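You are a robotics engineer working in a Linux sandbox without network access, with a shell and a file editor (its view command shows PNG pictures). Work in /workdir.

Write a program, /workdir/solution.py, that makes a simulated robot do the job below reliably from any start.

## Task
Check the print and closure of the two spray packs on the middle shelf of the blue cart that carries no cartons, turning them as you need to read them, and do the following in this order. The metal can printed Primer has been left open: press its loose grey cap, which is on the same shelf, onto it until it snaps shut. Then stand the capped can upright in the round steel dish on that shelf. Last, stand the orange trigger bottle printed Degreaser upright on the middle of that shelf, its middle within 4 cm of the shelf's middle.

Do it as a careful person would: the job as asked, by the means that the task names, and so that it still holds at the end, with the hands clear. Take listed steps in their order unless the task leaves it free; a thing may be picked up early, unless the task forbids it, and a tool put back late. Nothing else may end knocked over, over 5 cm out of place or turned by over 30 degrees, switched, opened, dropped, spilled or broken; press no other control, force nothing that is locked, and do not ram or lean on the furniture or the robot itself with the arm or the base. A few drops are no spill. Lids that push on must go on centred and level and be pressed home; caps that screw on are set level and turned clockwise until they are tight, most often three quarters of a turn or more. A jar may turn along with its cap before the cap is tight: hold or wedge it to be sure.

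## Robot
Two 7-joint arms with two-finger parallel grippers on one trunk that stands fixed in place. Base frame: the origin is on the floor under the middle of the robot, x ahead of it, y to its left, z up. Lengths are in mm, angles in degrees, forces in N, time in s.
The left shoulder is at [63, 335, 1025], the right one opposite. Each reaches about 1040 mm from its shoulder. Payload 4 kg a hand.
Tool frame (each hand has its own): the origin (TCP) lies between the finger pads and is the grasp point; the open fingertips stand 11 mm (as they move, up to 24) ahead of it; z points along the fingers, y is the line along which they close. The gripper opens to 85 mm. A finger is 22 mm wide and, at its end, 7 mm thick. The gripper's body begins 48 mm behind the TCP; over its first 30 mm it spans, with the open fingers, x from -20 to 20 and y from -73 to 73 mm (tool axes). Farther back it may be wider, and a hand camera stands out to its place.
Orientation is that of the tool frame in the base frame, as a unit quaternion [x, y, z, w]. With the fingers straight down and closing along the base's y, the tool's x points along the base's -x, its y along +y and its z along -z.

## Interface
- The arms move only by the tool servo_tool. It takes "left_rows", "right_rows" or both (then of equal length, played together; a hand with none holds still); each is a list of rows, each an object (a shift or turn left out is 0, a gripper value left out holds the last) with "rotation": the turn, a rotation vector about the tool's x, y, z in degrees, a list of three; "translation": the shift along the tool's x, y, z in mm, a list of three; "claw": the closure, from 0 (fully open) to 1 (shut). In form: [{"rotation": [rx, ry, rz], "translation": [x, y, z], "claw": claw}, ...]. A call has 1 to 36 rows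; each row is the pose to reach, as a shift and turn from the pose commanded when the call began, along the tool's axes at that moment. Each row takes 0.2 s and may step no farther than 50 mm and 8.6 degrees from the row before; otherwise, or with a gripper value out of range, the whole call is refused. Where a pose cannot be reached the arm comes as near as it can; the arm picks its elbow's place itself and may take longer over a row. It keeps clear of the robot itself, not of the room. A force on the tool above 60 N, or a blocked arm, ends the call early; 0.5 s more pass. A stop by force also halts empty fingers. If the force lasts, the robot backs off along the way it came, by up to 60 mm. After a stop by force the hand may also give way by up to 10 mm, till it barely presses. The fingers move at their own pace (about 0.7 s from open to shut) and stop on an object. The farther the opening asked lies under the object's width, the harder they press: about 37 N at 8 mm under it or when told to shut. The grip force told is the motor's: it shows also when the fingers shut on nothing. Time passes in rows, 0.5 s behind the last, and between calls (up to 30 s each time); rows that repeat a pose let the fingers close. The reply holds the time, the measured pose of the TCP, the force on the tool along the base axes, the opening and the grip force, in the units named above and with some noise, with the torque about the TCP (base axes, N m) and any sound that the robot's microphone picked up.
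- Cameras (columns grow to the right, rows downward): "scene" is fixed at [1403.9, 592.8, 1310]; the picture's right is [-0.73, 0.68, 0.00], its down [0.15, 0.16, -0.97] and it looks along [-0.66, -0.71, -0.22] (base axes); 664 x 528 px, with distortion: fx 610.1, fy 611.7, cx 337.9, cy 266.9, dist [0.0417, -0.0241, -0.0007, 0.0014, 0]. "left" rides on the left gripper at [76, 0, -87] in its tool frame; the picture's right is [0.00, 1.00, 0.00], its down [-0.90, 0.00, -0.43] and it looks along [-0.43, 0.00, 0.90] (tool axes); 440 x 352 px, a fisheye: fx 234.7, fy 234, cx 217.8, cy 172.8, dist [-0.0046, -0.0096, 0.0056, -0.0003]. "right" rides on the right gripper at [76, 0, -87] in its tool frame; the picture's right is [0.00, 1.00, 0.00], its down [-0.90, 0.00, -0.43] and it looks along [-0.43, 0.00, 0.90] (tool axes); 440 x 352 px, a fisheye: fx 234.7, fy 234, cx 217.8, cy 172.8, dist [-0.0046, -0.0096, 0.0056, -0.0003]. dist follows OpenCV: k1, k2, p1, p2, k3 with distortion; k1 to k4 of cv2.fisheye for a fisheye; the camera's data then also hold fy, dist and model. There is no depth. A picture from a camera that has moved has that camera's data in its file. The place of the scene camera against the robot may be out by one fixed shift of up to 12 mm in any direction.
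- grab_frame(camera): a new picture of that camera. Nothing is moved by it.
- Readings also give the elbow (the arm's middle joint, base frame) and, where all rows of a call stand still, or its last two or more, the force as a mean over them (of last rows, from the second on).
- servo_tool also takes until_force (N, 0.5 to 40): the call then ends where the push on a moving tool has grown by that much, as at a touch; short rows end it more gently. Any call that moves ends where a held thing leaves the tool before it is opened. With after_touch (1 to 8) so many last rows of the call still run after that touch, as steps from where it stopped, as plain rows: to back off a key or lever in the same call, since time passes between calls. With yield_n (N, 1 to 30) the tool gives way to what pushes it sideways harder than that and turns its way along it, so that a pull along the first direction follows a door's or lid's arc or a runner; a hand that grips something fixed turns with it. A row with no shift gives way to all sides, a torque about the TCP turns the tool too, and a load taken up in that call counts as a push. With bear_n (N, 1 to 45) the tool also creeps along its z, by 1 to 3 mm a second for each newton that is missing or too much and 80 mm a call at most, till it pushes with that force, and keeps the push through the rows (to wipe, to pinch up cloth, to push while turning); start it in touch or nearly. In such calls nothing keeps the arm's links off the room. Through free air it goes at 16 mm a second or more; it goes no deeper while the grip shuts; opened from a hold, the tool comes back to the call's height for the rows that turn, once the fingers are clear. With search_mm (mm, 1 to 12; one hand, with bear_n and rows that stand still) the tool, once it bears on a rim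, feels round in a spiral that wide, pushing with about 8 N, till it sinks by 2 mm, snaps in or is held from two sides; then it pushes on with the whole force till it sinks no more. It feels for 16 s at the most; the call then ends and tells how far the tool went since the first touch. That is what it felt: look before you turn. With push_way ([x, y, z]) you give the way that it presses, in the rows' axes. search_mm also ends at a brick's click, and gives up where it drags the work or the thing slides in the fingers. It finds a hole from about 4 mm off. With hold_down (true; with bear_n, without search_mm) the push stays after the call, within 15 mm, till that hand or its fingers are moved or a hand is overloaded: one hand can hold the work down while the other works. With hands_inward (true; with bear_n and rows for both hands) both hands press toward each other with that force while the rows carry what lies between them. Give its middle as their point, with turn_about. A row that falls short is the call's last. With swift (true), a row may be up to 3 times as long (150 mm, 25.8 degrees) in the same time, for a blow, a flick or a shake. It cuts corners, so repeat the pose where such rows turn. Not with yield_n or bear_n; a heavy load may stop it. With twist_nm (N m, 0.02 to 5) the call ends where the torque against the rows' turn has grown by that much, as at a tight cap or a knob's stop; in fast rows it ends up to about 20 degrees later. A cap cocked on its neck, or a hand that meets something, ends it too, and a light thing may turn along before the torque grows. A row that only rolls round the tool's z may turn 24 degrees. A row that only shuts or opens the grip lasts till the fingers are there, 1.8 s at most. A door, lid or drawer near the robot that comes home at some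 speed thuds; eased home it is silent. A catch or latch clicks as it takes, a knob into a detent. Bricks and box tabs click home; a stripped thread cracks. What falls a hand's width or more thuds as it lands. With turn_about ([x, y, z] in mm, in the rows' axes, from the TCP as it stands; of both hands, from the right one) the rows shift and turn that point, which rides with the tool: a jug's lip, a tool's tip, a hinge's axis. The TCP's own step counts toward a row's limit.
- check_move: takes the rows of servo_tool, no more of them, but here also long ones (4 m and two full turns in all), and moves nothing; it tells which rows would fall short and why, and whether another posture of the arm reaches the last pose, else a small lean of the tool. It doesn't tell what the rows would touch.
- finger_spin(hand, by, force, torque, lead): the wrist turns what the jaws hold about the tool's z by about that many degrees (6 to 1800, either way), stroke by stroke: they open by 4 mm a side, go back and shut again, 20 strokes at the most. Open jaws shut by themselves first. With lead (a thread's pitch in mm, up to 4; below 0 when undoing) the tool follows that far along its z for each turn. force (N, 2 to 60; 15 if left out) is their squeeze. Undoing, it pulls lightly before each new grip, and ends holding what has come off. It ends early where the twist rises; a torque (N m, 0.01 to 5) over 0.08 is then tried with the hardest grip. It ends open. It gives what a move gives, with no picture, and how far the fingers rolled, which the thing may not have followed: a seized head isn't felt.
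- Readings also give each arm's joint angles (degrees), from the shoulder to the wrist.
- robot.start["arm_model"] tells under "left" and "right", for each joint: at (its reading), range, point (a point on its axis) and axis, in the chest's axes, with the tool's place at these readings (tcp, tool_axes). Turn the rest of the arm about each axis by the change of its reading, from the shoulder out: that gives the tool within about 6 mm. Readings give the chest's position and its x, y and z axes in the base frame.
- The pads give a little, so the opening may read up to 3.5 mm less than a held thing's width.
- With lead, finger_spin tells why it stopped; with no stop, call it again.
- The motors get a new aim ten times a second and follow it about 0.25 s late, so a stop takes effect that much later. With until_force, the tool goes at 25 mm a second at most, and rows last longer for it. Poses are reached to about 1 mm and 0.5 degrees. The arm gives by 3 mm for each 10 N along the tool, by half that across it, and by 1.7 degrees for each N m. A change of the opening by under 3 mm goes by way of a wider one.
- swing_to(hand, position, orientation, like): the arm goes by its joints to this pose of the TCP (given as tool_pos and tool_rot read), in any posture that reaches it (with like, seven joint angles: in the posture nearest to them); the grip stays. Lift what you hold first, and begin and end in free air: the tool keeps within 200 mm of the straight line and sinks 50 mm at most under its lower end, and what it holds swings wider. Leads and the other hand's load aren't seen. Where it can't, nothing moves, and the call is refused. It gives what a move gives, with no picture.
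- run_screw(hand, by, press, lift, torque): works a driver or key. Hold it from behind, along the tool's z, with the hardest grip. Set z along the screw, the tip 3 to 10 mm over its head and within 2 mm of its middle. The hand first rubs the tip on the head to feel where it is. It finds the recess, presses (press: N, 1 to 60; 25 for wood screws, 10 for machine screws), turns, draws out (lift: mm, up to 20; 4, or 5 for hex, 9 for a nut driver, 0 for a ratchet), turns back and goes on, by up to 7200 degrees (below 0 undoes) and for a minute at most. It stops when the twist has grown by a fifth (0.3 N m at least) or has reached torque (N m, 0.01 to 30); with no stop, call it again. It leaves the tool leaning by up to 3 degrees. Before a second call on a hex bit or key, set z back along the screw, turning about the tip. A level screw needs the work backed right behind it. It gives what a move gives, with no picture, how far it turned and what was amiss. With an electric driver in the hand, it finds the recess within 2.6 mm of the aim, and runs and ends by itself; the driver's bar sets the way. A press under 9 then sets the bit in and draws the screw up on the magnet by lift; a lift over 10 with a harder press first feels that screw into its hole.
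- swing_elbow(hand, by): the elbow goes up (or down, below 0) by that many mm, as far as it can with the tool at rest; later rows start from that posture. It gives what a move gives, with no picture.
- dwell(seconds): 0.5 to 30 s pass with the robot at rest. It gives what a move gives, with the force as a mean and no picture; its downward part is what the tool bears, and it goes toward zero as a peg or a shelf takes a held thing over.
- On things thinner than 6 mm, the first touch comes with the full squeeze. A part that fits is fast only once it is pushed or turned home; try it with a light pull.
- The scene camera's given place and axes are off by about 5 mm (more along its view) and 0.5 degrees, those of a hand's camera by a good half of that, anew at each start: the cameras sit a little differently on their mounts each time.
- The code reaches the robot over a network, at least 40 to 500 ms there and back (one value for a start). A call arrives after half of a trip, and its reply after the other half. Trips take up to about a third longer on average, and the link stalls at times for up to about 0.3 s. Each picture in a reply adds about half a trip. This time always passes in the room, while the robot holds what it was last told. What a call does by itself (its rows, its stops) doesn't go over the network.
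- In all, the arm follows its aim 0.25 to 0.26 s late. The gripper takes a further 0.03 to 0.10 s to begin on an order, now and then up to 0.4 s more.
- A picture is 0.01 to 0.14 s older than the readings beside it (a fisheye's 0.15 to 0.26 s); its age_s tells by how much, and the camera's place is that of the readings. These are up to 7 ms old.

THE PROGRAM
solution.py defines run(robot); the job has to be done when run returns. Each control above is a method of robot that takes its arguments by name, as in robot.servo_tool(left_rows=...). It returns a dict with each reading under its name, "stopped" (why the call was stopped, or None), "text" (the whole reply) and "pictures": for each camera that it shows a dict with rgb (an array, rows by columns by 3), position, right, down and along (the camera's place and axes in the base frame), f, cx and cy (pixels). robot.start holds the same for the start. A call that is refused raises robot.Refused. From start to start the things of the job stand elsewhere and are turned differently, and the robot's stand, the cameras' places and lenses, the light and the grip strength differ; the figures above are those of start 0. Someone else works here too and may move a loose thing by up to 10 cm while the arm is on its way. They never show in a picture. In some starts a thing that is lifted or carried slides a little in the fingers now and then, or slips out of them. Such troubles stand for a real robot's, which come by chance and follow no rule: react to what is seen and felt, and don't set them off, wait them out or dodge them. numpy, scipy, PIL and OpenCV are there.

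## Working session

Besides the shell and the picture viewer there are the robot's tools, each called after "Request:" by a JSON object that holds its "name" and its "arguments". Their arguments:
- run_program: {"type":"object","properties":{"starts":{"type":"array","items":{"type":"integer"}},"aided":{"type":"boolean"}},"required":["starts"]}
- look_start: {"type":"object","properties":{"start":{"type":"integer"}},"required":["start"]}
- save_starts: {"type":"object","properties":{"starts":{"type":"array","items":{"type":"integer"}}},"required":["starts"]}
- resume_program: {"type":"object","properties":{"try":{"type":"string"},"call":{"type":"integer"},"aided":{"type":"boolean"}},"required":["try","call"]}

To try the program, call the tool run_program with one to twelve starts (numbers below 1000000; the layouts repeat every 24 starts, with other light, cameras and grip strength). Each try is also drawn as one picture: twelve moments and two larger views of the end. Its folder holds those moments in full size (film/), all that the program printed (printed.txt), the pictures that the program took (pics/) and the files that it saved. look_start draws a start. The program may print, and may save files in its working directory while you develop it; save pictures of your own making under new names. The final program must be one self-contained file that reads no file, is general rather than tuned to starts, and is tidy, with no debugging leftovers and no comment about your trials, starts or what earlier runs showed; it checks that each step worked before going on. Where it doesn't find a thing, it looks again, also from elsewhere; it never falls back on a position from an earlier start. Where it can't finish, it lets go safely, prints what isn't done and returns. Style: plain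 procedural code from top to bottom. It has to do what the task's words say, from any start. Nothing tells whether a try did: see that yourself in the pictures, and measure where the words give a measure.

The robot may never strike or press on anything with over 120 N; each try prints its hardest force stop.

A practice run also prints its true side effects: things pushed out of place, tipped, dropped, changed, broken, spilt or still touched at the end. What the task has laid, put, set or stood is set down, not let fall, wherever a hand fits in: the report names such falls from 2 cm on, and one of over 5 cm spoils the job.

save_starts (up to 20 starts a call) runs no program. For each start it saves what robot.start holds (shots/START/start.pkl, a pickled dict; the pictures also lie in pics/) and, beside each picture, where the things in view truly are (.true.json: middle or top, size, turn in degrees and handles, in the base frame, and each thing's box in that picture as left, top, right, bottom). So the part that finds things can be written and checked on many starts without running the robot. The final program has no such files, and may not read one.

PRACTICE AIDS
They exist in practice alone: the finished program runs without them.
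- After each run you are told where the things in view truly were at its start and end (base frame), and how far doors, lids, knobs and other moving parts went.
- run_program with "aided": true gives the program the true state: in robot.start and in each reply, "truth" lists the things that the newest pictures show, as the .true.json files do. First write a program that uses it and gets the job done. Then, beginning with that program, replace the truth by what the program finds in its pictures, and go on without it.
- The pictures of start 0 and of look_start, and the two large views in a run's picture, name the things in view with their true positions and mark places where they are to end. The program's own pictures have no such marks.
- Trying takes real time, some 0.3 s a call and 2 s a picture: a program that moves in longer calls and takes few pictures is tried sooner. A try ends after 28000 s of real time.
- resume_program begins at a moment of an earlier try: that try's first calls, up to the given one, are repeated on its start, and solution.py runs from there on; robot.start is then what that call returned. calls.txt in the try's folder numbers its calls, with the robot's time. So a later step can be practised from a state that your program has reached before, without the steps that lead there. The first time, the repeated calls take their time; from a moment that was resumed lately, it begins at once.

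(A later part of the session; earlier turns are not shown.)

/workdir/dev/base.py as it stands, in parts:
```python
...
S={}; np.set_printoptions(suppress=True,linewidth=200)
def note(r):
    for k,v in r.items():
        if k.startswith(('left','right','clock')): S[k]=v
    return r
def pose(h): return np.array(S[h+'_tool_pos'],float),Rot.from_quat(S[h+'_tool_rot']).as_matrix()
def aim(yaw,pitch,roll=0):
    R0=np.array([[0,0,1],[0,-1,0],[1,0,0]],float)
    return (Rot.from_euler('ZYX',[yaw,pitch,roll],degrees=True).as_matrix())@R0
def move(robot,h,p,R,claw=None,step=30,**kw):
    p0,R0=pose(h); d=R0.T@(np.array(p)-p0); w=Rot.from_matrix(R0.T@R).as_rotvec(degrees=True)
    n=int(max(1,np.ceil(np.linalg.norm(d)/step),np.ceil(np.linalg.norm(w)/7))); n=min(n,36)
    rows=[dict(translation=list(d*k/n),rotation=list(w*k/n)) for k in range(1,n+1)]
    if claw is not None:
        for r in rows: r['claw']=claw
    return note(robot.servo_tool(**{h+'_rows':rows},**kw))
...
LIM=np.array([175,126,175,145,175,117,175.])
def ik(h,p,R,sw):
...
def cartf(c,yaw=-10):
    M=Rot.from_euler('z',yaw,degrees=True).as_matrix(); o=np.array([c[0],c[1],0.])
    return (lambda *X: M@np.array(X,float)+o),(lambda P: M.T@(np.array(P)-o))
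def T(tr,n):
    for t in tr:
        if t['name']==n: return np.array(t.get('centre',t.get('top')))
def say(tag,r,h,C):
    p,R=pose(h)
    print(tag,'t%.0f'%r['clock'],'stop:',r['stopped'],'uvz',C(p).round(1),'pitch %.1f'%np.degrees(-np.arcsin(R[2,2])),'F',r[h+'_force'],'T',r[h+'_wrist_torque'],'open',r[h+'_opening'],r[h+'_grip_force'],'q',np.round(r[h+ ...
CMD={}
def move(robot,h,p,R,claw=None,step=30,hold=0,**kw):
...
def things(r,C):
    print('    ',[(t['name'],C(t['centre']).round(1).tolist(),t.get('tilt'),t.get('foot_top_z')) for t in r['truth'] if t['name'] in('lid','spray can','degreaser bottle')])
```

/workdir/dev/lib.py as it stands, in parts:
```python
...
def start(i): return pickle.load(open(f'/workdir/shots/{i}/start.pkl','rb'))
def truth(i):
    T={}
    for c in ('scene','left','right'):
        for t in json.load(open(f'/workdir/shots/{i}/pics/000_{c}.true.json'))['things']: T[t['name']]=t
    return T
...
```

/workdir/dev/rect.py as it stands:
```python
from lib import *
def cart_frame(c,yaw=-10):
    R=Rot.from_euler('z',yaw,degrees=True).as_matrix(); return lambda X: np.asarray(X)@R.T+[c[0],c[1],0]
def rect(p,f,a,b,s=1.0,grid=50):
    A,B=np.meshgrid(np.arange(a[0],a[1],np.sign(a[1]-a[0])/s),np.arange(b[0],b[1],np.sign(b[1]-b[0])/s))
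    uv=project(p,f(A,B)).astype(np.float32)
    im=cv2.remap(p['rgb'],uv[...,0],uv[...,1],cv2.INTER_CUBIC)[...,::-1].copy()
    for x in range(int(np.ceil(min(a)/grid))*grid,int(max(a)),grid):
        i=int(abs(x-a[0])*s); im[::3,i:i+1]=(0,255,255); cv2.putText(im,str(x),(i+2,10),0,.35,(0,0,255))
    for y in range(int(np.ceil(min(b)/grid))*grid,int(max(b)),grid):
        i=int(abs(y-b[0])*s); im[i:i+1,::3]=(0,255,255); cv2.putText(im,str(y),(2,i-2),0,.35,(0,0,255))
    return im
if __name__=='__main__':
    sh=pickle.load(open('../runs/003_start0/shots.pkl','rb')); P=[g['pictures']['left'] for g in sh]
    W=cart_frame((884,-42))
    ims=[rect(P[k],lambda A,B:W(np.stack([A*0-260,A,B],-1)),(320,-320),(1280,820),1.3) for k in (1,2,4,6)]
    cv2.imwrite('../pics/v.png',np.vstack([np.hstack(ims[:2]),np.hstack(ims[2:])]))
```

View /workdir/pics/v.png

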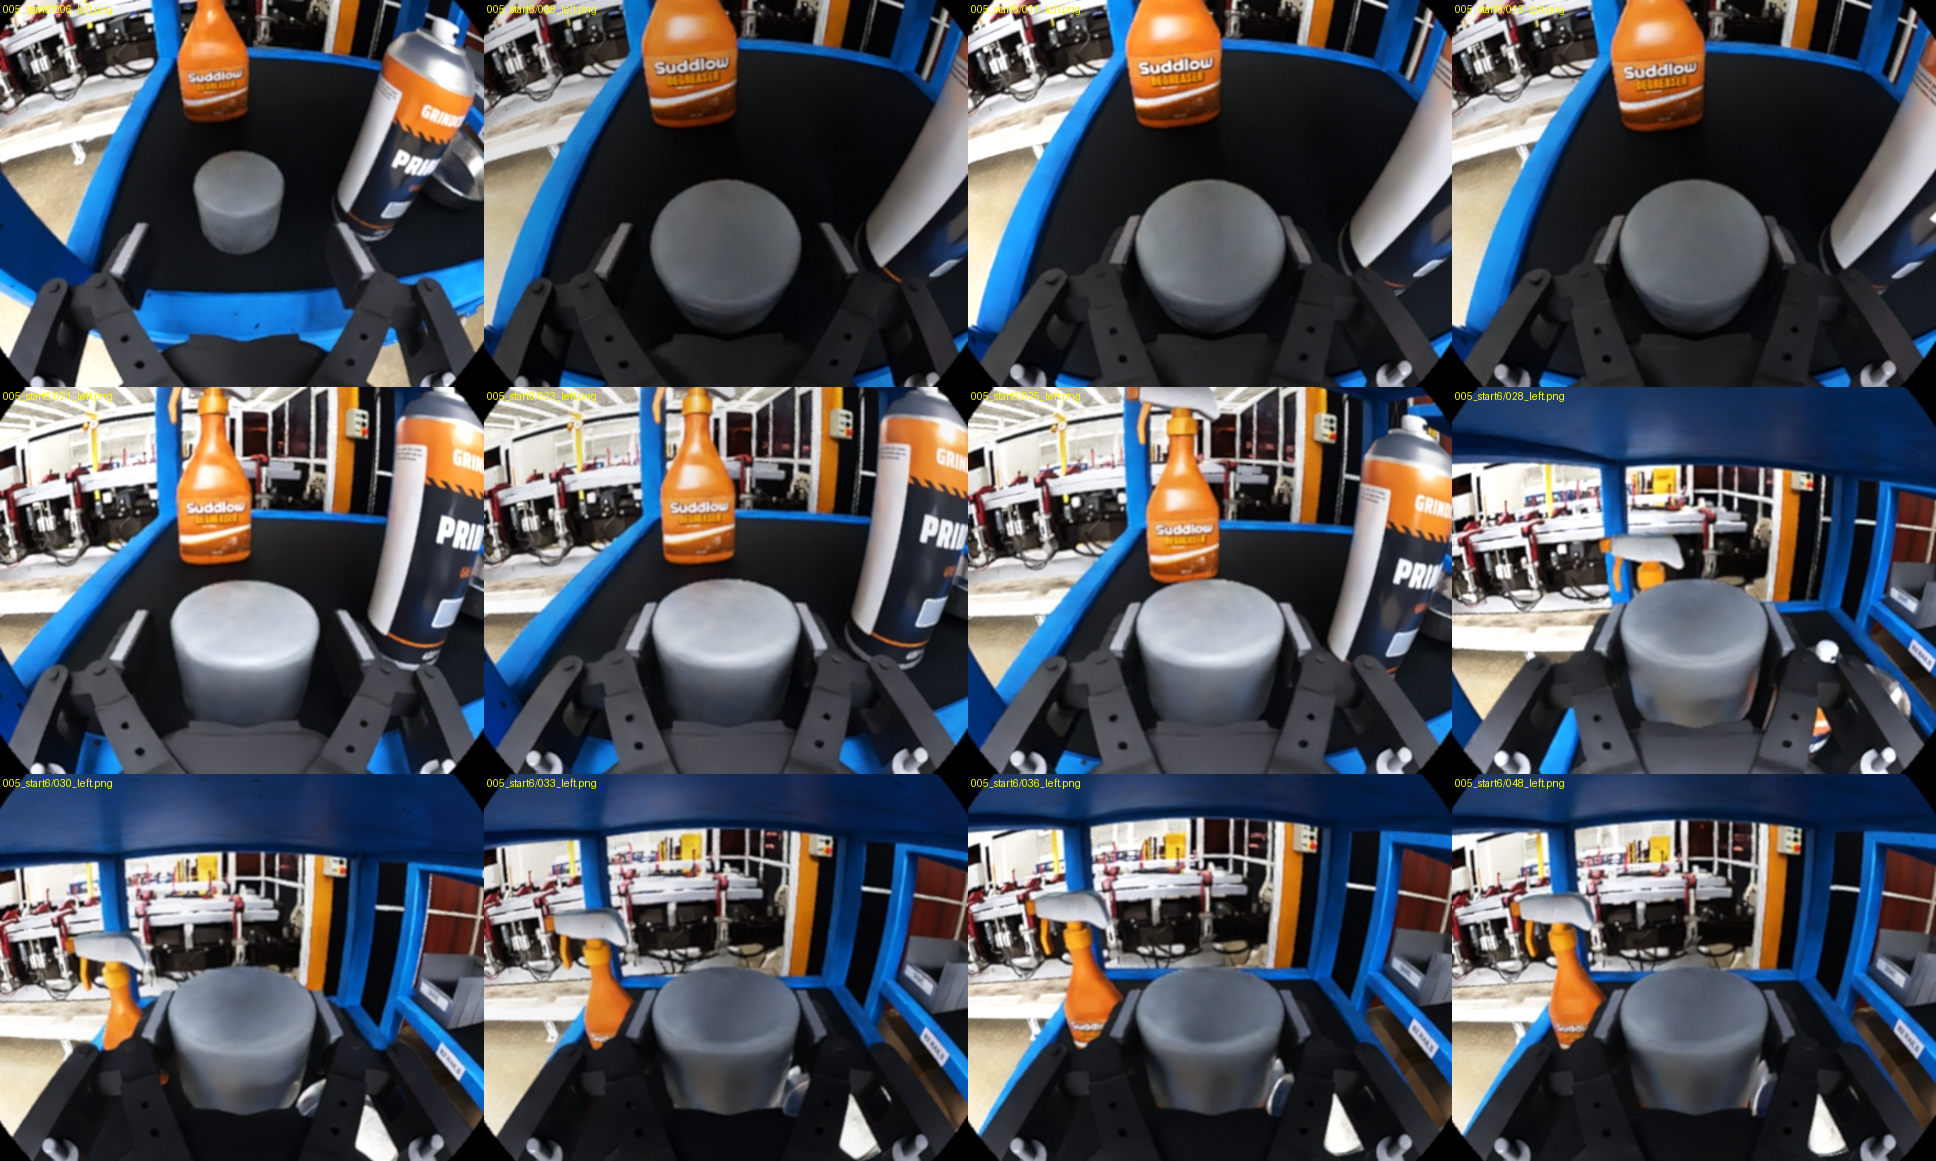

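```bash
cd /workdir/dev; tail -14 ../runs/005_start6/calls.txt | tr '\n' ';'; cat > e4.py <<'EOF'
def run(robot):
    note(robot.start); h='left'; shots=[]
    W,C=cartf((935,24))
    def pic(c=h):
        g=robot.grab_frame(camera=c); shots.append(g); things(g,C); return g
    for f in (10,15,20,25,30,35,40,45):
        r=note(robot.servo_tool(left_rows=[{}]*6,bear_n=f,push_way=[-1,0,0])); say('bear %d'%f,r,h,C); pic()
EOF
cat base.py e4.py > ../solution.py
```

```text
29 39.4 s grab_frame;30 42.8 s servo_tool;31 43.1 s grab_frame;32 43.5 s grab_frame;33 45.2 s servo_tool;34 46.8 s servo_tool;35 48.4 s servo_tool;36 50.0 s servo_tool;37 51.5 s servo_tool;38 53.1 s servo_tool;39 54.7 s servo_tool;40 56.2 s servo_tool;41 56.5 s grab_frame;42 56.9 s grab_frame;
```

Request:
{"name": "resume_program", "arguments": {"try": "runs/005_start6", "call": 32, "aided": true}}

```text
start 6: the program ran to its end; ended at 63 s after 16 calls; force stops 0; side effects: primer is still touched; primer/cap is still touched; picture: runs/006_start6/film.png
truly, at the start (base frame, mm): spray can middle [787.0, 49.0, 974.0], turned -90.0 degrees; dish top [815.0, -88.0, 899.0], turned -90.0 degrees; degreaser bottle middle [970.0, 174.0, 997.0], turned -90.0 degrees; left blue cart middle shelf top [935.0, 24.0, 885.0], turned -100.0 degrees
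truly, at the end (base frame, mm): spray can middle [789.0, 49.0, 974.0], turned -90.0 degrees; dish top [815.0, -88.0, 899.0], turned -90.0 degrees; degreaser bottle middle [970.0, 174.0, 997.0], turned -90.0 degrees; left blue cart middle shelf top [935.0, 24.0, 885.0], turned -100.0 degrees; lid middle [789.0, 49.0, 1058.0], turned -89.0 degrees; steel parts dish middle [815.0, -88.0, 906.0], turned -90.0 degrees; degreaser bottle trigger middle [970.0, 205.0, 1065.0], turned to -0.0 degrees (shut 0.0, open 20.0); left blue cart middle [935.0, 24.0, 702.0], turned -100.0 degrees
truly, parts that move: degreaser bottle trigger turns from 0 (shut) to 20 (open) degrees: -0 at the start, -0 to -0 on the way, -0 at the end
rd': 'snap'}
     [('spray can', [-150.1, -1.1, 974.0], 0, [885.0, 1063.0]), ('degreaser bottle', [8.4, 153.8, 997.0], 0, [885.0, 1110.0]), ('lid', [-150.1, -1.1, 1058.0], 0, [1032.0, 1084.0])]
bear 20 t50 stop: None uvz [-153.5   -1.3 1067.6] pitch -1.2 F [-1.0, -0.6, 19.3] T [0.05, 0.12, -0.07] open 64.4 26.7 q [ -1.  58. -50.  99. -16. -71.  48.] E [ 414.  341. 1253.] {}
     [('spray can', [-150.1, -1.1, 974.0], 0, [885.0, 1063.0]), ('degreaser bottle', [8.4, 153.8, 997.0], 0, [885.0, 1110.0]), ('lid', [-150.1, -1.1, 1058.0], 0, [1032.0, 1083.0])]
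bear 25 t53 stop: None uvz [-153.4   -1.3 1067.3] pitch -1.9 F [-1.4, -2.0, 24.2] T [0.01, 0.03, -0.03] open 64.4 26.7 q [ -1.  58. -49.  99. -16. -72.  47.] E [ 419.  341. 1251.] {}
     [('spray can', [-150.1, -1.1, 974.0], 0, [885.0, 1063.0]), ('degreaser bottle', [8.4, 153.8, 997.0], 0, [885.0, 1110.0]), ('lid', [-150.1, -1.1, 1058.0], 0, [1032.0, 1083.0])]
bear 30 t55 stop: None uvz [-153.1   -1.1 1066.6] pitch -2.7 F [-1.4, -0.2, 29.6] T [0.03, -0.15, -0.04] open 64.4 26.9 q [ -0.  59. -49.  99. -14. -72.  47.] E [ 420.  342. 1248.] {}
     [('spray can', [-150.1, -1.1, 974.0], 0, [885.0, 1063.0]), ('degreaser bottle', [8.4, 153.8, 997.0], 0, [885.0, 1110.0]), ('lid', [-150.1, -1.1, 1058.0], 0, [1032.0, 1083.0])]
bear 35 t57 stop: None uvz [-152.2   -0.8 1053.1] pitch -2.4 F [-0.3, 0.0, 27.8] T [-0.01, -0.08, -0.02] open 64.4 26.6 q [  0.  60. -48.  99. -14. -73.  46.] E [ 422.  339. 1237.] {}
     [('spray can', [-150.1, -1.1, 974.0], 0, [885.0, 1063.0]), ('degreaser bottle', [8.4, 153.8, 997.0], 0, [885.0, 1110.0]), ('lid', [-150.1, -1.1, 1058.0], 0, [1032.0, 1083.0])]
bear 40 t60 stop: stopped in row 6 (left hand): the arm was blocked; the commanded pose is now the measured one uvz [-151.6   -0.9 1042.5] pitch -2.8 F [-2.2, -0.3, 1.0] T [0.03, 0.02, 0.01] open 64.4 26.4 q [  1.  61. -47.  99. -13. -74.  45.] E [ 426.  331. 1234.] {'stops so far': 1}
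     [('spray can', [-149.1, -0.9, 974.0], 0, [885.0, 1063.0]), ('degreaser bottle', [8.4, 153.8, 997.0], 0, [885.0, 1110.0]), ('lid', [-149.1, -0.9, 1058.0], 0, [1032.0, 1084.0])]
bear 45 t63 stop: None uvz [-151.2   -1.4 1042.4] pitch -5.0 F [-8.4, 3.7, 36.5] T [0.28, 0.54, -0.08] open 64.4 27.4 q [  2.  62. -45.  98. -10. -77.  44.] E [ 431.  328. 1227.] {'stops so far': 1}
     [('spray can', [-148.1, -0.7, 974.0], 0, [885.0, 1064.0]), ('degreaser bottle', [8.4, 153.8, 997.0], 0, [885.0, 1110.0]), ('lid', [-147.9, -1.7, 1058.0], 0, [1032.0, 1084.0])]
```

```bash
cd /workdir; sed -e "s/('spray can.*('lid'/lid/" -e 's/ q \[.*E \[[^]]*\]//' runs/006_start6/printed.txt | head -4 | cut -c1-260
```

```text
bear 10 t46 stop: None uvz [-153.8   -0.5 1068.7] pitch -0.8 F [-0.9, -0.7, 10.3] T [-0.07, 0.08, 0.0] open 64.4 26.5 {}
     [lid, [-150.1, -1.1, 1058.0], 1, [1032.0, 1085.0])]
bear 15 t48 stop: None uvz [-153.6   -1.3 1067.8] pitch -0.7 F [-0.5, -1.1, 14.8] T [-0.01, 0.19, -0.02] open 64.4 26.4 {'heard': 'snap'}
     [lid, [-150.1, -1.1, 1058.0], 0, [1032.0, 1084.0])]
```

```bash
cd /workdir/dev; cat > e5.py <<'EOF'
def run(robot):
    note(robot.start); h='left'; shots=[]
    W,C=cartf((935,24))
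    def go(tag,u,v,z,pitch,yaw=0,**kw):
        r=move(robot,h,W(u,v,z),aim(-10+yaw,pitch),**kw)
        if tag: say(tag,r,h,C)
        return r
    def pic(c=h):
        g=robot.grab_frame(camera=c); shots.append(g); things(g,C); return g
    for du,dv in ((2,0),(4,0),(-4,0),(0,3),(0,6),(8,0)):
        go('',-154+du,-1+dv,1086,0,step=5)
        go('touch %d %d'%(du,dv),-154+du,-1+dv,1062,0,until_force=3,step=1.5); pic()
        p=C(pose(h)[0]); go('',p[0],p[1],1086,0,step=5)
    go('',-154+3,-1+3,1086,0,step=5)
    go('touch',-154+3,-1+3,1062,0,until_force=3,step=1.5); pic()
    r=note(robot.servo_tool(left_rows=[{}]*10,bear_n=18,push_way=[-1,0,0])); say('bear',r,h,C); pic()
    r=note(robot.servo_tool(left_rows=[{}]*10,bear_n=18,push_way=[-1,0,0],search_mm=6)); say('search',r,h,C); pic()
EOF
cat base.py e5.py > ../solution.py
```

```text
(no output)
```

Request:
{"name": "resume_program", "arguments": {"try": "runs/005_start6", "call": 29, "aided": true}}

```text
start 6: the program ran to its end; ended at 103 s after 31 calls; force stops 0; side effects: primer/cap is still touched; picture: runs/007_start6/film.png
truly, at the start (base frame, mm): spray can middle [787.0, 49.0, 974.0], turned -90.0 degrees; dish top [815.0, -88.0, 899.0], turned -90.0 degrees; degreaser bottle middle [970.0, 174.0, 997.0], turned -90.0 degrees; left blue cart middle shelf top [935.0, 24.0, 885.0], turned -100.0 degrees
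truly, at the end (base frame, mm): spray can middle [789.0, 45.0, 974.0], turned -88.0 degrees; degreaser bottle middle [970.0, 174.0, 997.0], turned -90.0 degrees; left blue cart middle shelf top [935.0, 24.0, 885.0], turned -100.0 degrees; lid middle [790.0, 44.0, 1058.0], turned -88.0 degrees; steel parts dish middle [815.0, -88.0, 906.0], turned -90.0 degrees; degreaser bottle trigger middle [970.0, 205.0, 1065.0], turned to -0.0 degrees (shut 0.0, open 20.0); left blue cart middle [935.0, 24.0, 702.0], turned -100.0 degrees
truly, parts that move: degreaser bottle trigger turns from 0 (shut) to 20 (open) degrees: -0 at the start, -0 to -0 on the way, -0 at the end
tool changed by as much as was asked;  uvz [-153.4    0.2 1069.5] pitch 0.1 F [-0.3, 0.0, 0.8] T [-0.02, -0.01, 0.04] open 64.2 26.9 q [ -0.  56. -48.  99. -19. -69.  47.] E [ 407.  340. 1264.] {}
     [('spray can', [-149.3, 0.1, 974.0], 0, [885.0, 1063.0]), ('degreaser bottle', [8.4, 153.8, 997.0], 0, [885.0, 1110.0]), ('lid', [-150.3, -0.1, 1059.0], 0, [1033.0, 1085.0])]
touch 0 6 t70 stop: stopped in row 11 (left hand): the force on the tool changed by as much as was asked;  uvz [-154.8    5.5 1073.1] pitch -0.0 F [1.0, -1.0, 1.2] T [-0.11, -0.01, 0.03] open 64.2 26.6 q [ -1.  55. -48. 100. -18. -68.  46.] E [ 400.  344. 1273.] {}
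     [('spray can', [-149.5, 1.1, 974.0], 0, [885.0, 1064.0]), ('degreaser bottle', [8.4, 153.8, 997.0], 0, [885.0, 1110.0]), ('lid', [-151.3, 5.8, 1063.0], 0, [1037.0, 1089.0])]
touch 8 0 t76 stop: stopped in row 11 (left hand): the force on the tool changed by as much as was asked;  uvz [-146.8   -1.1 1074.3] pitch 0.1 F [-1.0, 0.4, 0.4] T [0.0, 0.02, 0.01] open 64.2 26.7 q [  0.  55. -47.  98. -19. -67.  47.] E [ 403.  336. 1269.] {}
     [('spray can', [-148.3, 0.3, 974.0], 1, [885.0, 1064.0]), ('degreaser bottle', [8.4, 153.8, 997.0], 0, [885.0, 1110.0]), ('lid', [-143.0, -0.8, 1064.0], 1, [1038.0, 1090.0])]
touch t82 stop: stopped in row 13 (left hand): the force on the tool changed by as much as was asked;  uvz [-150.6    1.9 1071.1] pitch 0.1 F [-0.8, 0.6, 0.5] T [-0.06, 0.04, -0.02] open 64.2 27.3 q [  0.  55. -46.  99. -19. -67.  46.] E [ 400.  337. 1270.] {}
     [('spray can', [-149.3, 0.1, 974.0], 0, [885.0, 1064.0]), ('degreaser bottle', [8.4, 153.8, 997.0], 0, [885.0, 1110.0]), ('lid', [-146.5, 1.6, 1061.0], 1, [1035.0, 1087.0])]
bear t85 stop: None uvz [-150.7    1.  1067.7] pitch -1.1 F [-3.6, -1.0, 17.6] T [-0.01, 0.14, 0.0] open 64.2 26.9 q [  1.  56. -46.  99. -17. -69.  44.] E [ 404.  332. 1263.] {'heard': 'snap'}
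     [('spray can', [-147.5, 1.4, 974.0], 0, [885.0, 1063.0]), ('degreaser bottle', [8.4, 153.8, 997.0], 0, [885.0, 1110.0]), ('lid', [-147.5, 1.4, 1058.0], 0, [1032.0, 1083.0])]
search t103 stop: None uvz [-149.6   -5.4 1067.8] pitch -1.1 F [0.4, 2.5, 8.6] T [-0.01, -0.31, 0.07] open 64.7 27.0 q [  4.  55. -43.  98. -19. -69.  43.] E [ 402.  314. 1270.] {'the left tool went since the first touch': [-0.3, -6.4, 0.2]}
     [('spray can', [-147.4, -4.7, 974.0], 1, [885.0, 1064.0]), ('degreaser bottle', [8.4, 153.8, 997.0], 0, [885.0, 1110.0]), ('lid', [-146.3, -5.5, 1058.0], 1, [1032.0, 1084.0])]
```

```bash
cd /workdir; sed -e "s/('degreaser[^)]*)//" -e 's/ q \[.*E \[[^]]*\]//' -e 's/(left hand): the force.*asked;//' runs/007_start6/printed.txt | cut -c1-460
```

```text
touch 2 0 t44 stop: stopped in row 15   uvz [-153.5   -1.1 1069.4] pitch 0.1 F [0.3, -0.3, 0.6] T [-0.05, 0.0, 0.01] open 64.2 26.4 {}
     [('spray can', [-150.1, -1.1, 974.0], 0, [885.0, 1063.0]), , ('lid', [-150.1, -1.1, 1059.0], 1, [1033.0, 1085.0])]
touch 4 0 t50 stop: stopped in row 12   uvz [-150.1   -0.9 1070.9] pitch 0.1 F [-0.3, 0.5, 0.3] T [0.01, -0.02, -0.02] open 64.2 27.0 {}
     [('spray can', [-150.1, -1.1, 974.0], 0, [885.0, 1063.0]), , ('lid', [-146.0, -1.4, 1061.0], 0, [1035.0, 1087.0])]
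touch -4 0 t57 stop: stopped in row 15   uvz [-156.6   -0.5 1069.9] pitch -0.4 F [0.3, -0.9, 0.9] T [-0.04, -0.02, 0.0] open 64.2 26.1 {}
     [('spray can', [-150.1, -1.1, 974.0], 0, [885.0, 1064.0]), , ('lid', [-153.2, -0.6, 1059.0], 1, [1033.0, 1086.0])]
touch 0 3 t64 stop: stopped in row 14   uvz [-153.4    0.2 1069.5] pitch 0.1 F [-0.3, 0.0, 0.8] T [-0.02, -0.01, 0.04] open 64.2 26.9 {}
     [('spray can', [-149.3, 0.1, 974.0], 0, [885.0, 1063.0]), , ('lid', [-150.3, -0.1, 1059.0], 0, [1033.0, 1085.0])]
touch 0 6 t70 stop: stopped in row 11   uvz [-154.8    5.5 1073.1] pitch -0.0 F [1.0, -1.0, 1.2] T [-0.11, -0.01, 0.03] open 64.2 26.6 {}
     [('spray can', [-149.5, 1.1, 974.0], 0, [885.0, 1064.0]), , ('lid', [-151.3, 5.8, 1063.0], 0, [1037.0, 1089.0])]
touch 8 0 t76 stop: stopped in row 11   uvz [-146.8   -1.1 1074.3] pitch 0.1 F [-1.0, 0.4, 0.4] T [0.0, 0.02, 0.01] open 64.2 26.7 {}
     [('spray can', [-148.3, 0.3, 974.0], 1, [885.0, 1064.0]), , ('lid', [-143.0, -0.8, 1064.0], 1, [1038.0, 1090.0])]
touch t82 stop: stopped in row 13   uvz [-150.6    1.9 1071.1] pitch 0.1 F [-0.8, 0.6, 0.5] T [-0.06, 0.04, -0.02] open 64.2 27.3 {}
     [('spray can', [-149.3, 0.1, 974.0], 0, [885.0, 1064.0]), , ('lid', [-146.5, 1.6, 1061.0], 1, [1035.0, 1087.0])]
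bear t85 stop: None uvz [-150.7    1.  1067.7] pitch -1.1 F [-3.6, -1.0, 17.6] T [-0.01, 0.14, 0.0] open 64.2 26.9 {'heard': 'snap'}
     [('spray can', [-147.5, 1.4, 974.0], 0, [885.0, 1063.0]), , ('lid', [-147.5, 1.4, 1058.0], 0, [1032.0, 1083.0])]
search t103 stop: None uvz [-149.6   -5.4 1067.8] pitch -1.1 F [0.4, 2.5, 8.6] T [-0.01, -0.31, 0.07] open 64.7 27.0 {'the left tool went since the first touch': [-0.3, -6.4, 0.2]}
     [('spray can', [-147.4, -4.7, 974.0], 1, [885.0, 1064.0]), , ('lid', [-146.3, -5.5, 1058.0], 1, [1032.0, 1084.0])]
```

```bash
cd /workdir/dev
cat > g2.py <<'EOF'
from rect import *
def P(run): return [p for g in pickle.load(open(f'../runs/{run}/shots.pkl','rb')) for p in g['pictures'].values()]
a=P('005_start6'); b=P('004_start6'); c=P('003_start0')
ims=[]
for p,t in ((a[7],(970,174)),(b[4],(970,174)),(c[1],(919,108))):
    ims.append(rect(p,lambda A,B:np.stack([A*0+t[0],t[1]+A,B],-1),(70,-70),(1130,870),3,grid=10))
p=start(6)['pictures']['scene']
ims.append(rect(p,lambda A,B:np.stack([A+970,174+A*0,B],-1),(70,-70),(1130,870),3,grid=10))
cv2.imwrite('../pics/v.png',np.hstack(ims))
ims=[]
def facing(p,t,w,zs,s=3):
    d=np.array(t)-p['position'][:2]; d/=np.linalg.norm(d); n=np.array([-d[1],d[0]])
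    return rect(p,lambda A,B:np.stack([t[0]+A*n[0],t[1]+A*n[1],B],-1),(w,-w),zs,s,grid=10)
ims=[facing(c[8],(736,-17),55,(1090,870),3.5),facing(c[1],(736,-17),55,(1090,870),3.5),facing(c[1],(764,-154),90,(1090,870),3.5),facing(c[1],(749,100),55,(1090,870),3.5)]
cv2.imwrite('../pics/v2.png',np.hstack(ims))
EOF
python3 g2.py
```

```text
(no output)
```

View /workdir/pics/v.png

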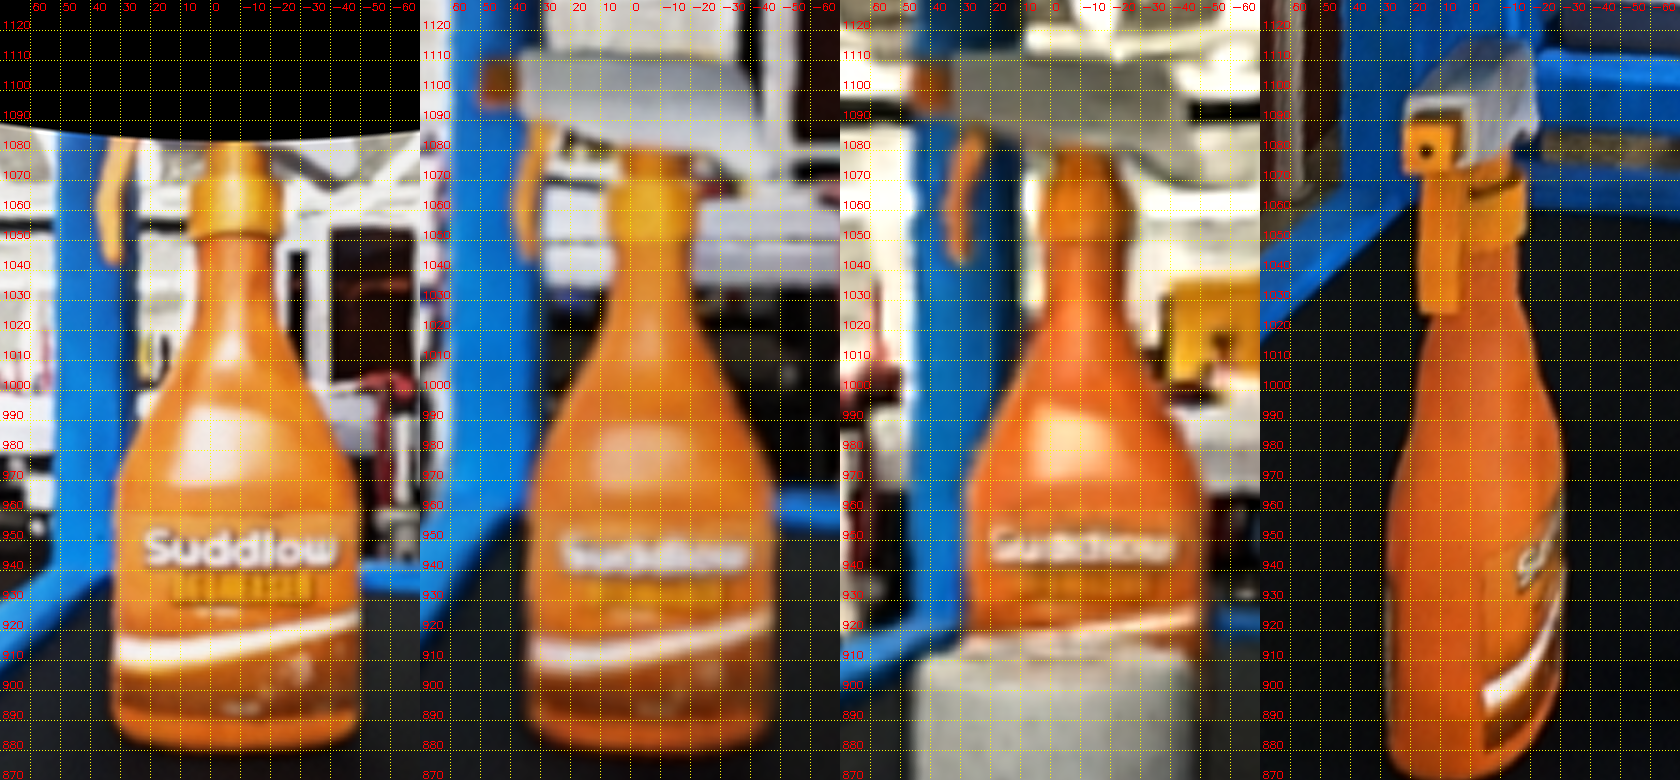

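View /workdir/pics/v2.png

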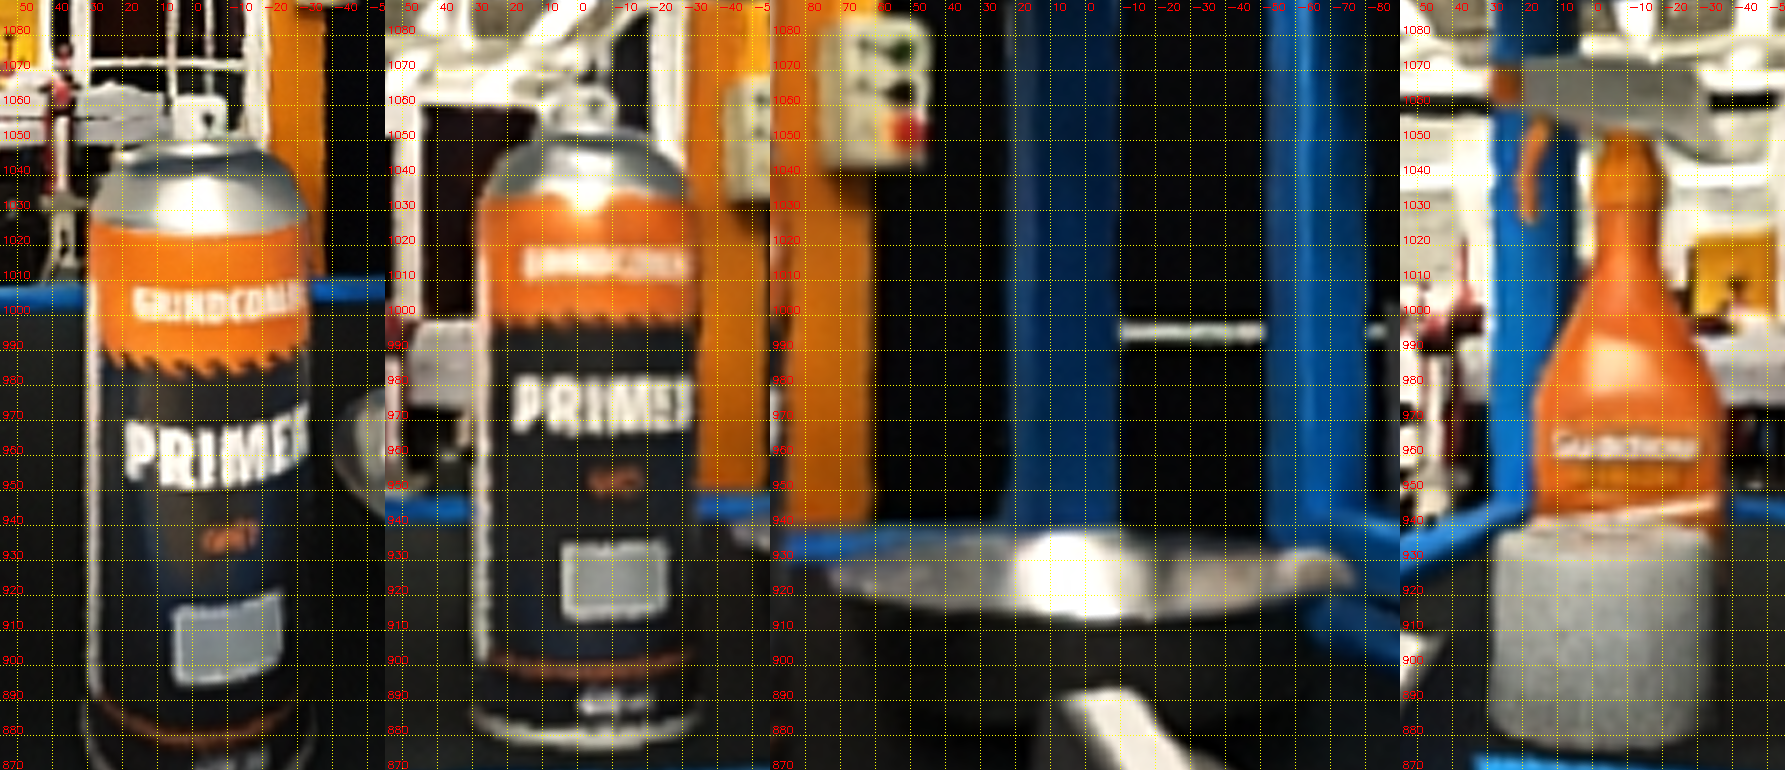

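```bash
cd /workdir/dev
cat > k1.py <<'EOF'
from base import *
from lib import truth
keys=dict(look=(-320,0,1070,35),cappre=(-228,116,965,24),regrip=(-187,116,921,0),over=(-155,-1,1104,-5),canpre=(-225,-1,1000,8),dish=(-102,-131,1030,8),dishout=(-180,-131,1030,8),bot=(8,148,1035,10),mid=(0,0,1035,10))
print(list(keys))
for i in range(24):
    c=truth(i)['left blue cart middle shelf']['top']; W,C=cartf(c); line='%2d %4d %4d'%(i,c[0],c[1])
    for h in ('left','right'):
        line+=' | '
        for k,(u,v,z,p) in keys.items():
            R=aim(-10,p); d=np.linalg.norm(W(u,v,z)-309.5*R[:,2]-[60,335 if h=='left' else -335,1025])
            m=-99
            for sw in (0,15,30,45,60):
                r=ik(h,W(u,v,z),R,sw)
                if r: m=max(m,(LIM-abs(r[0])).min())
            line+='%4d%s'%(d,' ' if m>8 and d<715 else '*')
    print(line)
EOF
python3 k1.py
```

```text
['look', 'cappre', 'regrip', 'over', 'canpre', 'dish', 'dishout', 'bot', 'mid']
 0  884  -42 |  440  388  410  475  414  592  532  589  619  |  520  605  616  525  488  465  409  745* 630 
 1  885  -24 |  429  381  403  465  403  579  519  584  610  |  534  620  631  539  503  475  421  757* 641 
 2  935 -114 |  517  467  487  560  501  679  620  661  700  |  498  581  594  517  470  480  415  741* 639 
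 3  935 -225 |  598  534  552  639  586  766* 712  711  769* |  435  506  521  462  405  455  381  684  600 
 4  885 -209 |  560  487  505  595  544  724* 673  660  721* |  410  479  494  425  372  408  336  648  558 
 5  970  -42 |  495  465  486  544  480  653  588  671  693  |  568  657  670  589  545  541  480  811* 704 
 6  935   24 |  436  412  433  481  414  583  517  622  633  |  596  688  699  608  571  543  490  826* 710 
 7  814  -42 |  402  328  351  423  367  547  493  523  561  |  489  569  579  479  448  407  357  694  574 
 8  835 -104 |  457  381  401  483  429  609  557  566  615  |  450  527  539  447  409  393  334  667  556 
 9  825    8 |  375  315  338  398  337  515  457  518  543  |  534  618  627  525  497  446  400  737* 613 
10  935 -206 |  583  521  540  625  571  750* 695  701  756* |  444  517  533  470  415  458  385  693  606 
11  935  -67 |  487  444  465  530  469  645  583  645  675  |  529  616  628  546  502  498  437  768* 661 
12  935 -185 |  567  508  527  609  554  734* 678  691  743* |  456  531  546  480  426  461  390  703  612 
13  835 -158 |  498  416  436  524  474  654  604  591  650  |  412  483  497  412  368  372  307  634  531 
14  959  -92 |  518  477  497  565  503  679  618  675  708  |  527  613  626  550  503  511  446  773* 670 
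15  935   84 |  410  400  422  455  386  548  478  614  611  |  643  738* 748* 652  619  578  530  868* 746*
16  925    8 |  437  407  428  480  415  586  521  615  631  |  579  669  680  589  552  526  472  808* 692 
17  935  108 |  402  398  420  446  377  534  463  612  603  |  663  758* 768* 671  639  594  548  885* 761*
18  784   58 |  326  260* 285* 336  273* 451  393  468  483  |  563  646  654  545  524  451  416  749* 618 
19  935 -124 |  524  472  492  567  508  687  628  665  706  |  492  573  587  512  463  477  411  735* 635 
20  858  -42 |  425  366  387  455  396  575  517  564  597  |  507  591  602  508  472  443  389  725* 609 
21  935  101 |  404  398  420  449  379  538  468  612  606  |  657  752* 762* 666  633  589  542  880* 757*
22  935 -121 |  522  471  491  565  506  684  626  664  704  |  494  576  589  513  465  478  412  737* 636 
23  923  -42 |  464  423  444  506  444  619  557  626  652  |  540  628  640  553  513  499  440  774* 663 
```

```bash
cd /workdir/dev; cat > e6.py <<'EOF'
from scipy.spatial.transform import Rotation as Rot
def fk(m,q):
    R=np.eye(3); t=np.zeros(3)
    for j in range(7):
        p=np.array(m['point'][j]); a=np.array(m['axis'][j]); a/=np.linalg.norm(a)
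        Rj=Rot.from_rotvec(a*np.radians(q[j]-m['at'][j])).as_matrix()
        t=R@(p-Rj@p)+t; R=R@Rj
    return R@np.array(m['tcp'])+t+[0,0,1025],R@np.array(m['tool_axes']).T
def run(robot):
    note(robot.start); shots=[]
    c=T(robot.start['truth'],'left blue cart middle shelf')
    W,C=cartf(c); h='left' if c[1]>-150 else 'right'; o='right' if h=='left' else 'left'
    K={}
    def upd(r):
        for t in r['truth']:
            if t['name'] in ('lid','spray can','degreaser bottle','dish'):
                p=C(t.get('centre',t.get('top'))); old=K.get(t['name'])
                if old is None or np.linalg.norm(p-old[0])>3 or abs(t.get('tilt',0)-old[1])>2:
                    print('      ',t['name'],p.round(0),'tilt',t.get('tilt'),'yaw',t['yaw'],'rel',(p-C(pose(h)[0])).round(0)); K[t['name']]=(p,t.get('tilt',0))
                else: K[t['name']]=(p,t.get('tilt',0))
    def go(tag,u,v,z,pitch,yaw=0,**kw):
        r=move(robot,h,W(u,v,z),aim(-10+yaw,pitch),**kw); say(tag,r,h,C); upd(r); return r
    def pic(c=h):
        g=robot.grab_frame(camera=c); shots.append(g); upd(g); return g
    def at(n): return K[n][0]
    def here(): return C(pose(h)[0])
    def approach(n,back,z0,z1,pitch,dv=0,**kw):
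        for k in range(3):
            u,v,_=at(n); go('pre '+n,u-back,v+dv,z0,pitch,**kw); pic()
            if np.hypot(*(at(n)-[u,v,0])[:2])>5: continue
            go('at '+n,u-3,v+dv,z1,pitch,step=15,until_force=6); pic()
            if np.hypot(*(at(n)-[u,v,0])[:2])<5: return u,v+dv
            go('back '+n,u-back,v+dv,z0,pitch)
    try:
        q=np.array(S[o+'_joint angles']); q[0]=-55; p,R=fk(robot.start['arm_model'][o],q)
        note(robot.swing_to(hand=o,position=list(p),orientation=list(Rot.from_matrix(R).as_quat()),like=list(q)))
        R=aim(-10,25); p=W(-330,0,1045); q,E=ik(h,p,R,20)
        r=note(robot.swing_to(hand=h,position=list(p),orientation=list(Rot.from_matrix(R).as_quat()),like=list(q))); say('swing',r,h,C); pic()
        cu,cv=approach('lid',70,965,925,24)
        go('grip',cu-3,cv,925,24,claw=1)
        go('lift',cu-3,cv,931,24)
        go('front',-185,cv,931,24,step=10); pic()
        go('down',-185,cv,918,24,until_force=2,step=1.5)
        go('open',*here(),24,claw=0); pic()
        cu,cv,_=at('lid')
        go('level',cu-4,cv,921,0); pic()
        go('grip',cu-4,cv,921,0,claw=1)
        go('lift',cu-4,cv,945,0,step=10); pic()
        go('lift',cu-4,cv,1102,-5,step=20); pic()
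        au,av,_=at('spray can'); d=at('lid')-here()
        go('over',au-d[0],av-d[1],1094-d[2],-5,step=15); pic()
        go('level',au-d[0],av-d[1],1078-d[2],0,step=5)
        go('touch',au-d[0],av-d[1],1050,0,until_force=3,step=2)
        r=note(robot.servo_tool(**{h+'_rows':[{}]*10},bear_n=20,push_way=[-1,0,0])); CMD[h]=None; say('bear',r,h,C); pic()
        go('open',*here(),0,claw=0)
        go('back',au-80,av,1065,0); pic()
        cu,cv=approach('spray can',75,995,990,5)
        go('grip',cu-3,cv,990,5,claw=1)
        go('lift',cu-3,cv,1042,5,step=10,hold=3); pic()
        du,dv,_=at('dish'); d=at('spray can')-here()
        go('carry',du-d[0],dv-d[1],1042,5,step=15); pic()
        go('down',du-d[0],dv-d[1],990,5,step=3,until_force=3)
        go('open',*here(),5,claw=0)
        go('back',du-90,dv,1015,5); pic()
        go('out',-270,-50,1040,10); pic()
        cu,cv=approach('degreaser bottle',85,1030,1027,8,dv=-6,claw=0.3)
        go('narrow',cu-3,cv,1027,8,claw=0.58)
        go('up',cu-3,cv,1036,8); 
        go('grip',cu-3,cv,1036,8,claw=1); pic()
        go('lift',cu-3,cv,1048,8,step=5,hold=3); pic()
        go('carry',-3,-6,1048,8,step=15); pic()
        go('down',-3,-6,1020,8,step=2,until_force=3)
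        go('open',*here(),8,claw=0.58)
        go('low',*(here()-[0,0,8]),8)
        go('back',-100,-6,1030,8); pic()
        go('out',-330,0,1045,25,claw=0); pic()
    finally:
        pickle.dump(shots,open('shots.pkl','wb'))
EOF
cat base.py e6.py > ../solution.py; cat > show.sh <<'EOF'
sed -e 's/ q \[.*E \[[^]]*\]//' -e 's/([a-z]* hand): the force.*asked;//' -e 's/stop: None //' -e 's/ T \[[^]]*\]//' -e 's/ {}//' $1/printed.txt | cut -c1-${2:-200}
EOF
```

```text
(no output)
```

Request:
{"name": "run_program", "arguments": {"starts": [1], "aided": true}}

```text
start 1: the program ran to its end; ended at 95 s after 64 calls; force stops 0; side effects: spray is still touched; picture: runs/008_start1/film.png
truly, at the start (base frame, mm): spray can middle [737.0, 1.0, 974.0], turned -90.0 degrees; dish top [765.0, -136.0, 899.0], turned -90.0 degrees; degreaser bottle middle [920.0, 126.0, 997.0], turned -90.0 degrees; left blue cart middle shelf top [885.0, -24.0, 885.0], turned -100.0 degrees
truly, at the end (base frame, mm): spray can middle [764.0, -136.0, 988.0], turned -90.0 degrees; dish top [765.0, -136.0, 899.0], turned -90.0 degrees; degreaser bottle middle [603.0, 69.0, 1001.0], turned -97.0 degrees; left blue cart middle shelf top [885.0, -24.0, 885.0], turned -100.0 degrees; degreaser bottle trigger middle [569.0, 97.0, 1062.0], turned to -0.0 degrees (shut 0.0, open 20.0); lid middle [764.0, -136.0, 1072.0], turned -89.0 degrees; steel parts dish middle [765.0, -136.0, 906.0], turned -90.0 degrees; left blue cart middle [885.0, -24.0, 702.0], turned -100.0 degrees
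truly, parts that move: degreaser bottle trigger turns from 0 (shut) to 20 (open) degrees: -0 at the start, -0 to -0 on the way, -0 at the end
6.  95. -16. -49.  38.] E [ 386.  366. 1291.] {}
at degreaser bottle t77 stop: None uvz [   4.   147.5 1026.2] pitch 8.4 F [0.1, 0.0, -0.1] T [0.04, -0.01, -0.01] open 59.2 0.0 q [ -1.  58. -33.  77. -18. -38.  41.] E [ 413.  338. 1252.] {}
narrow t79 stop: None uvz [   3.6  147.  1027.2] pitch 8.4 F [0.2, -1.4, 0.7] T [-0.04, 0.02, -0.02] open 35.5 0.6 q [ -1.  58. -33.  77. -18. -38.  41.] E [ 414.  339. 1249.] {}
up t80 stop: None uvz [   3.7  147.8 1035.8] pitch 8.4 F [-0.4, 0.3, 0.6] T [0.05, 0.01, 0.02] open 35.5 0.1 q [ -1.  57. -32.  77. -19. -37.  41.] E [ 408.  341. 1257.] {}
grip t81 stop: None uvz [   3.6  146.8 1036. ] pitch 8.0 F [-0.2, -1.3, 0.3] T [-0.01, 0.04, 0.02] open 28.0 22.5 q [ -1.  57. -33.  77. -18. -38.  40.] E [ 412.  341. 1254.] {}
lift t83 stop: None uvz [   3.8  148.2 1047.3] pitch 8.2 F [-0.3, 0.4, -5.1] T [-0.02, 0.03, -0.01] open 28.0 22.9 q [ -1.  56. -33.  76. -20. -36.  42.] E [ 408.  342. 1261.] {}
       degreaser bottle [   9.  156. 1009.] tilt 0 yaw -90.0 rel [  5.   8. -38.]
carry t86 stop: None uvz [  -4.2   -5.5 1046.1] pitch 8.1 F [0.0, -0.2, -4.6] T [0.0, 0.02, 0.02] open 28.0 22.4 q [ 16.  59. -30.  69. -38. -43.  53.] E [ 404.  233. 1245.] {}
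       degreaser bottle [   1.    2. 1008.] tilt 0 yaw -90.0 rel [  5.   8. -38.]
down t89 stop: stopped in row 9 (left hand): the force on the tool changed by as much as was asked;  uvz [  -4.    -7.1 1036.1] pitch 8.1 F [0.3, 0.7, -2.8] T [0.02, -0.03, 0.0] open 28.0 22.6 q [ 17.  60. -30.  69. -36. -44.  52.] E [ 409.  234. 1242.] {}
       degreaser bottle [  2.   1. 997.] tilt 0 yaw -90.0 rel [  6.   8. -39.]
open t90 stop: None uvz [  -4.    -5.3 1036.5] pitch 8.0 F [0.3, -0.3, 0.3] T [0.01, -0.01, 0.05] open 34.9 0.1 q [ 17.  60. -30.  70. -36. -44.  52.] E [ 407.  233. 1242.] {}
low t91 stop: None uvz [  -4.8   -5.8 1031.5] pitch 7.8 F [0.3, -1.3, 3.1] T [-0.08, -0.04, -0.04] open 35.8 1.4 q [ 16.  60. -30.  70. -35. -44.  51.] E [ 407.  234. 1237.] {}
back t92 stop: None uvz [ -98.3   -3.6 1027.6] pitch 8.1 F [1.1, -0.2, -2.4] T [-0.03, -0.18, -0.04] open 35.3 0.0 q [ 15.  52. -32.  91. -33. -57.  43.] E [ 383.  245. 1286.] {}
       degreaser bottle [-83.  -0. 992.] tilt 31 yaw -108.0 rel [ 15.   3. -36.]
out t95 stop: None uvz [-330.1    1.  1045. ] pitch 24.9 F [0.4, -0.5, -1.2] T [-0.05, 0.01, 0.02] open 85.2 0.1 q [ 16.  25. -42. 122. -64. -55.  48.] E [ 229.  286. 1408.] {}
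       degreaser bottle [-294.   42. 1001.] tilt 33 yaw -97.0 rel [ 36.  41. -44.]
```

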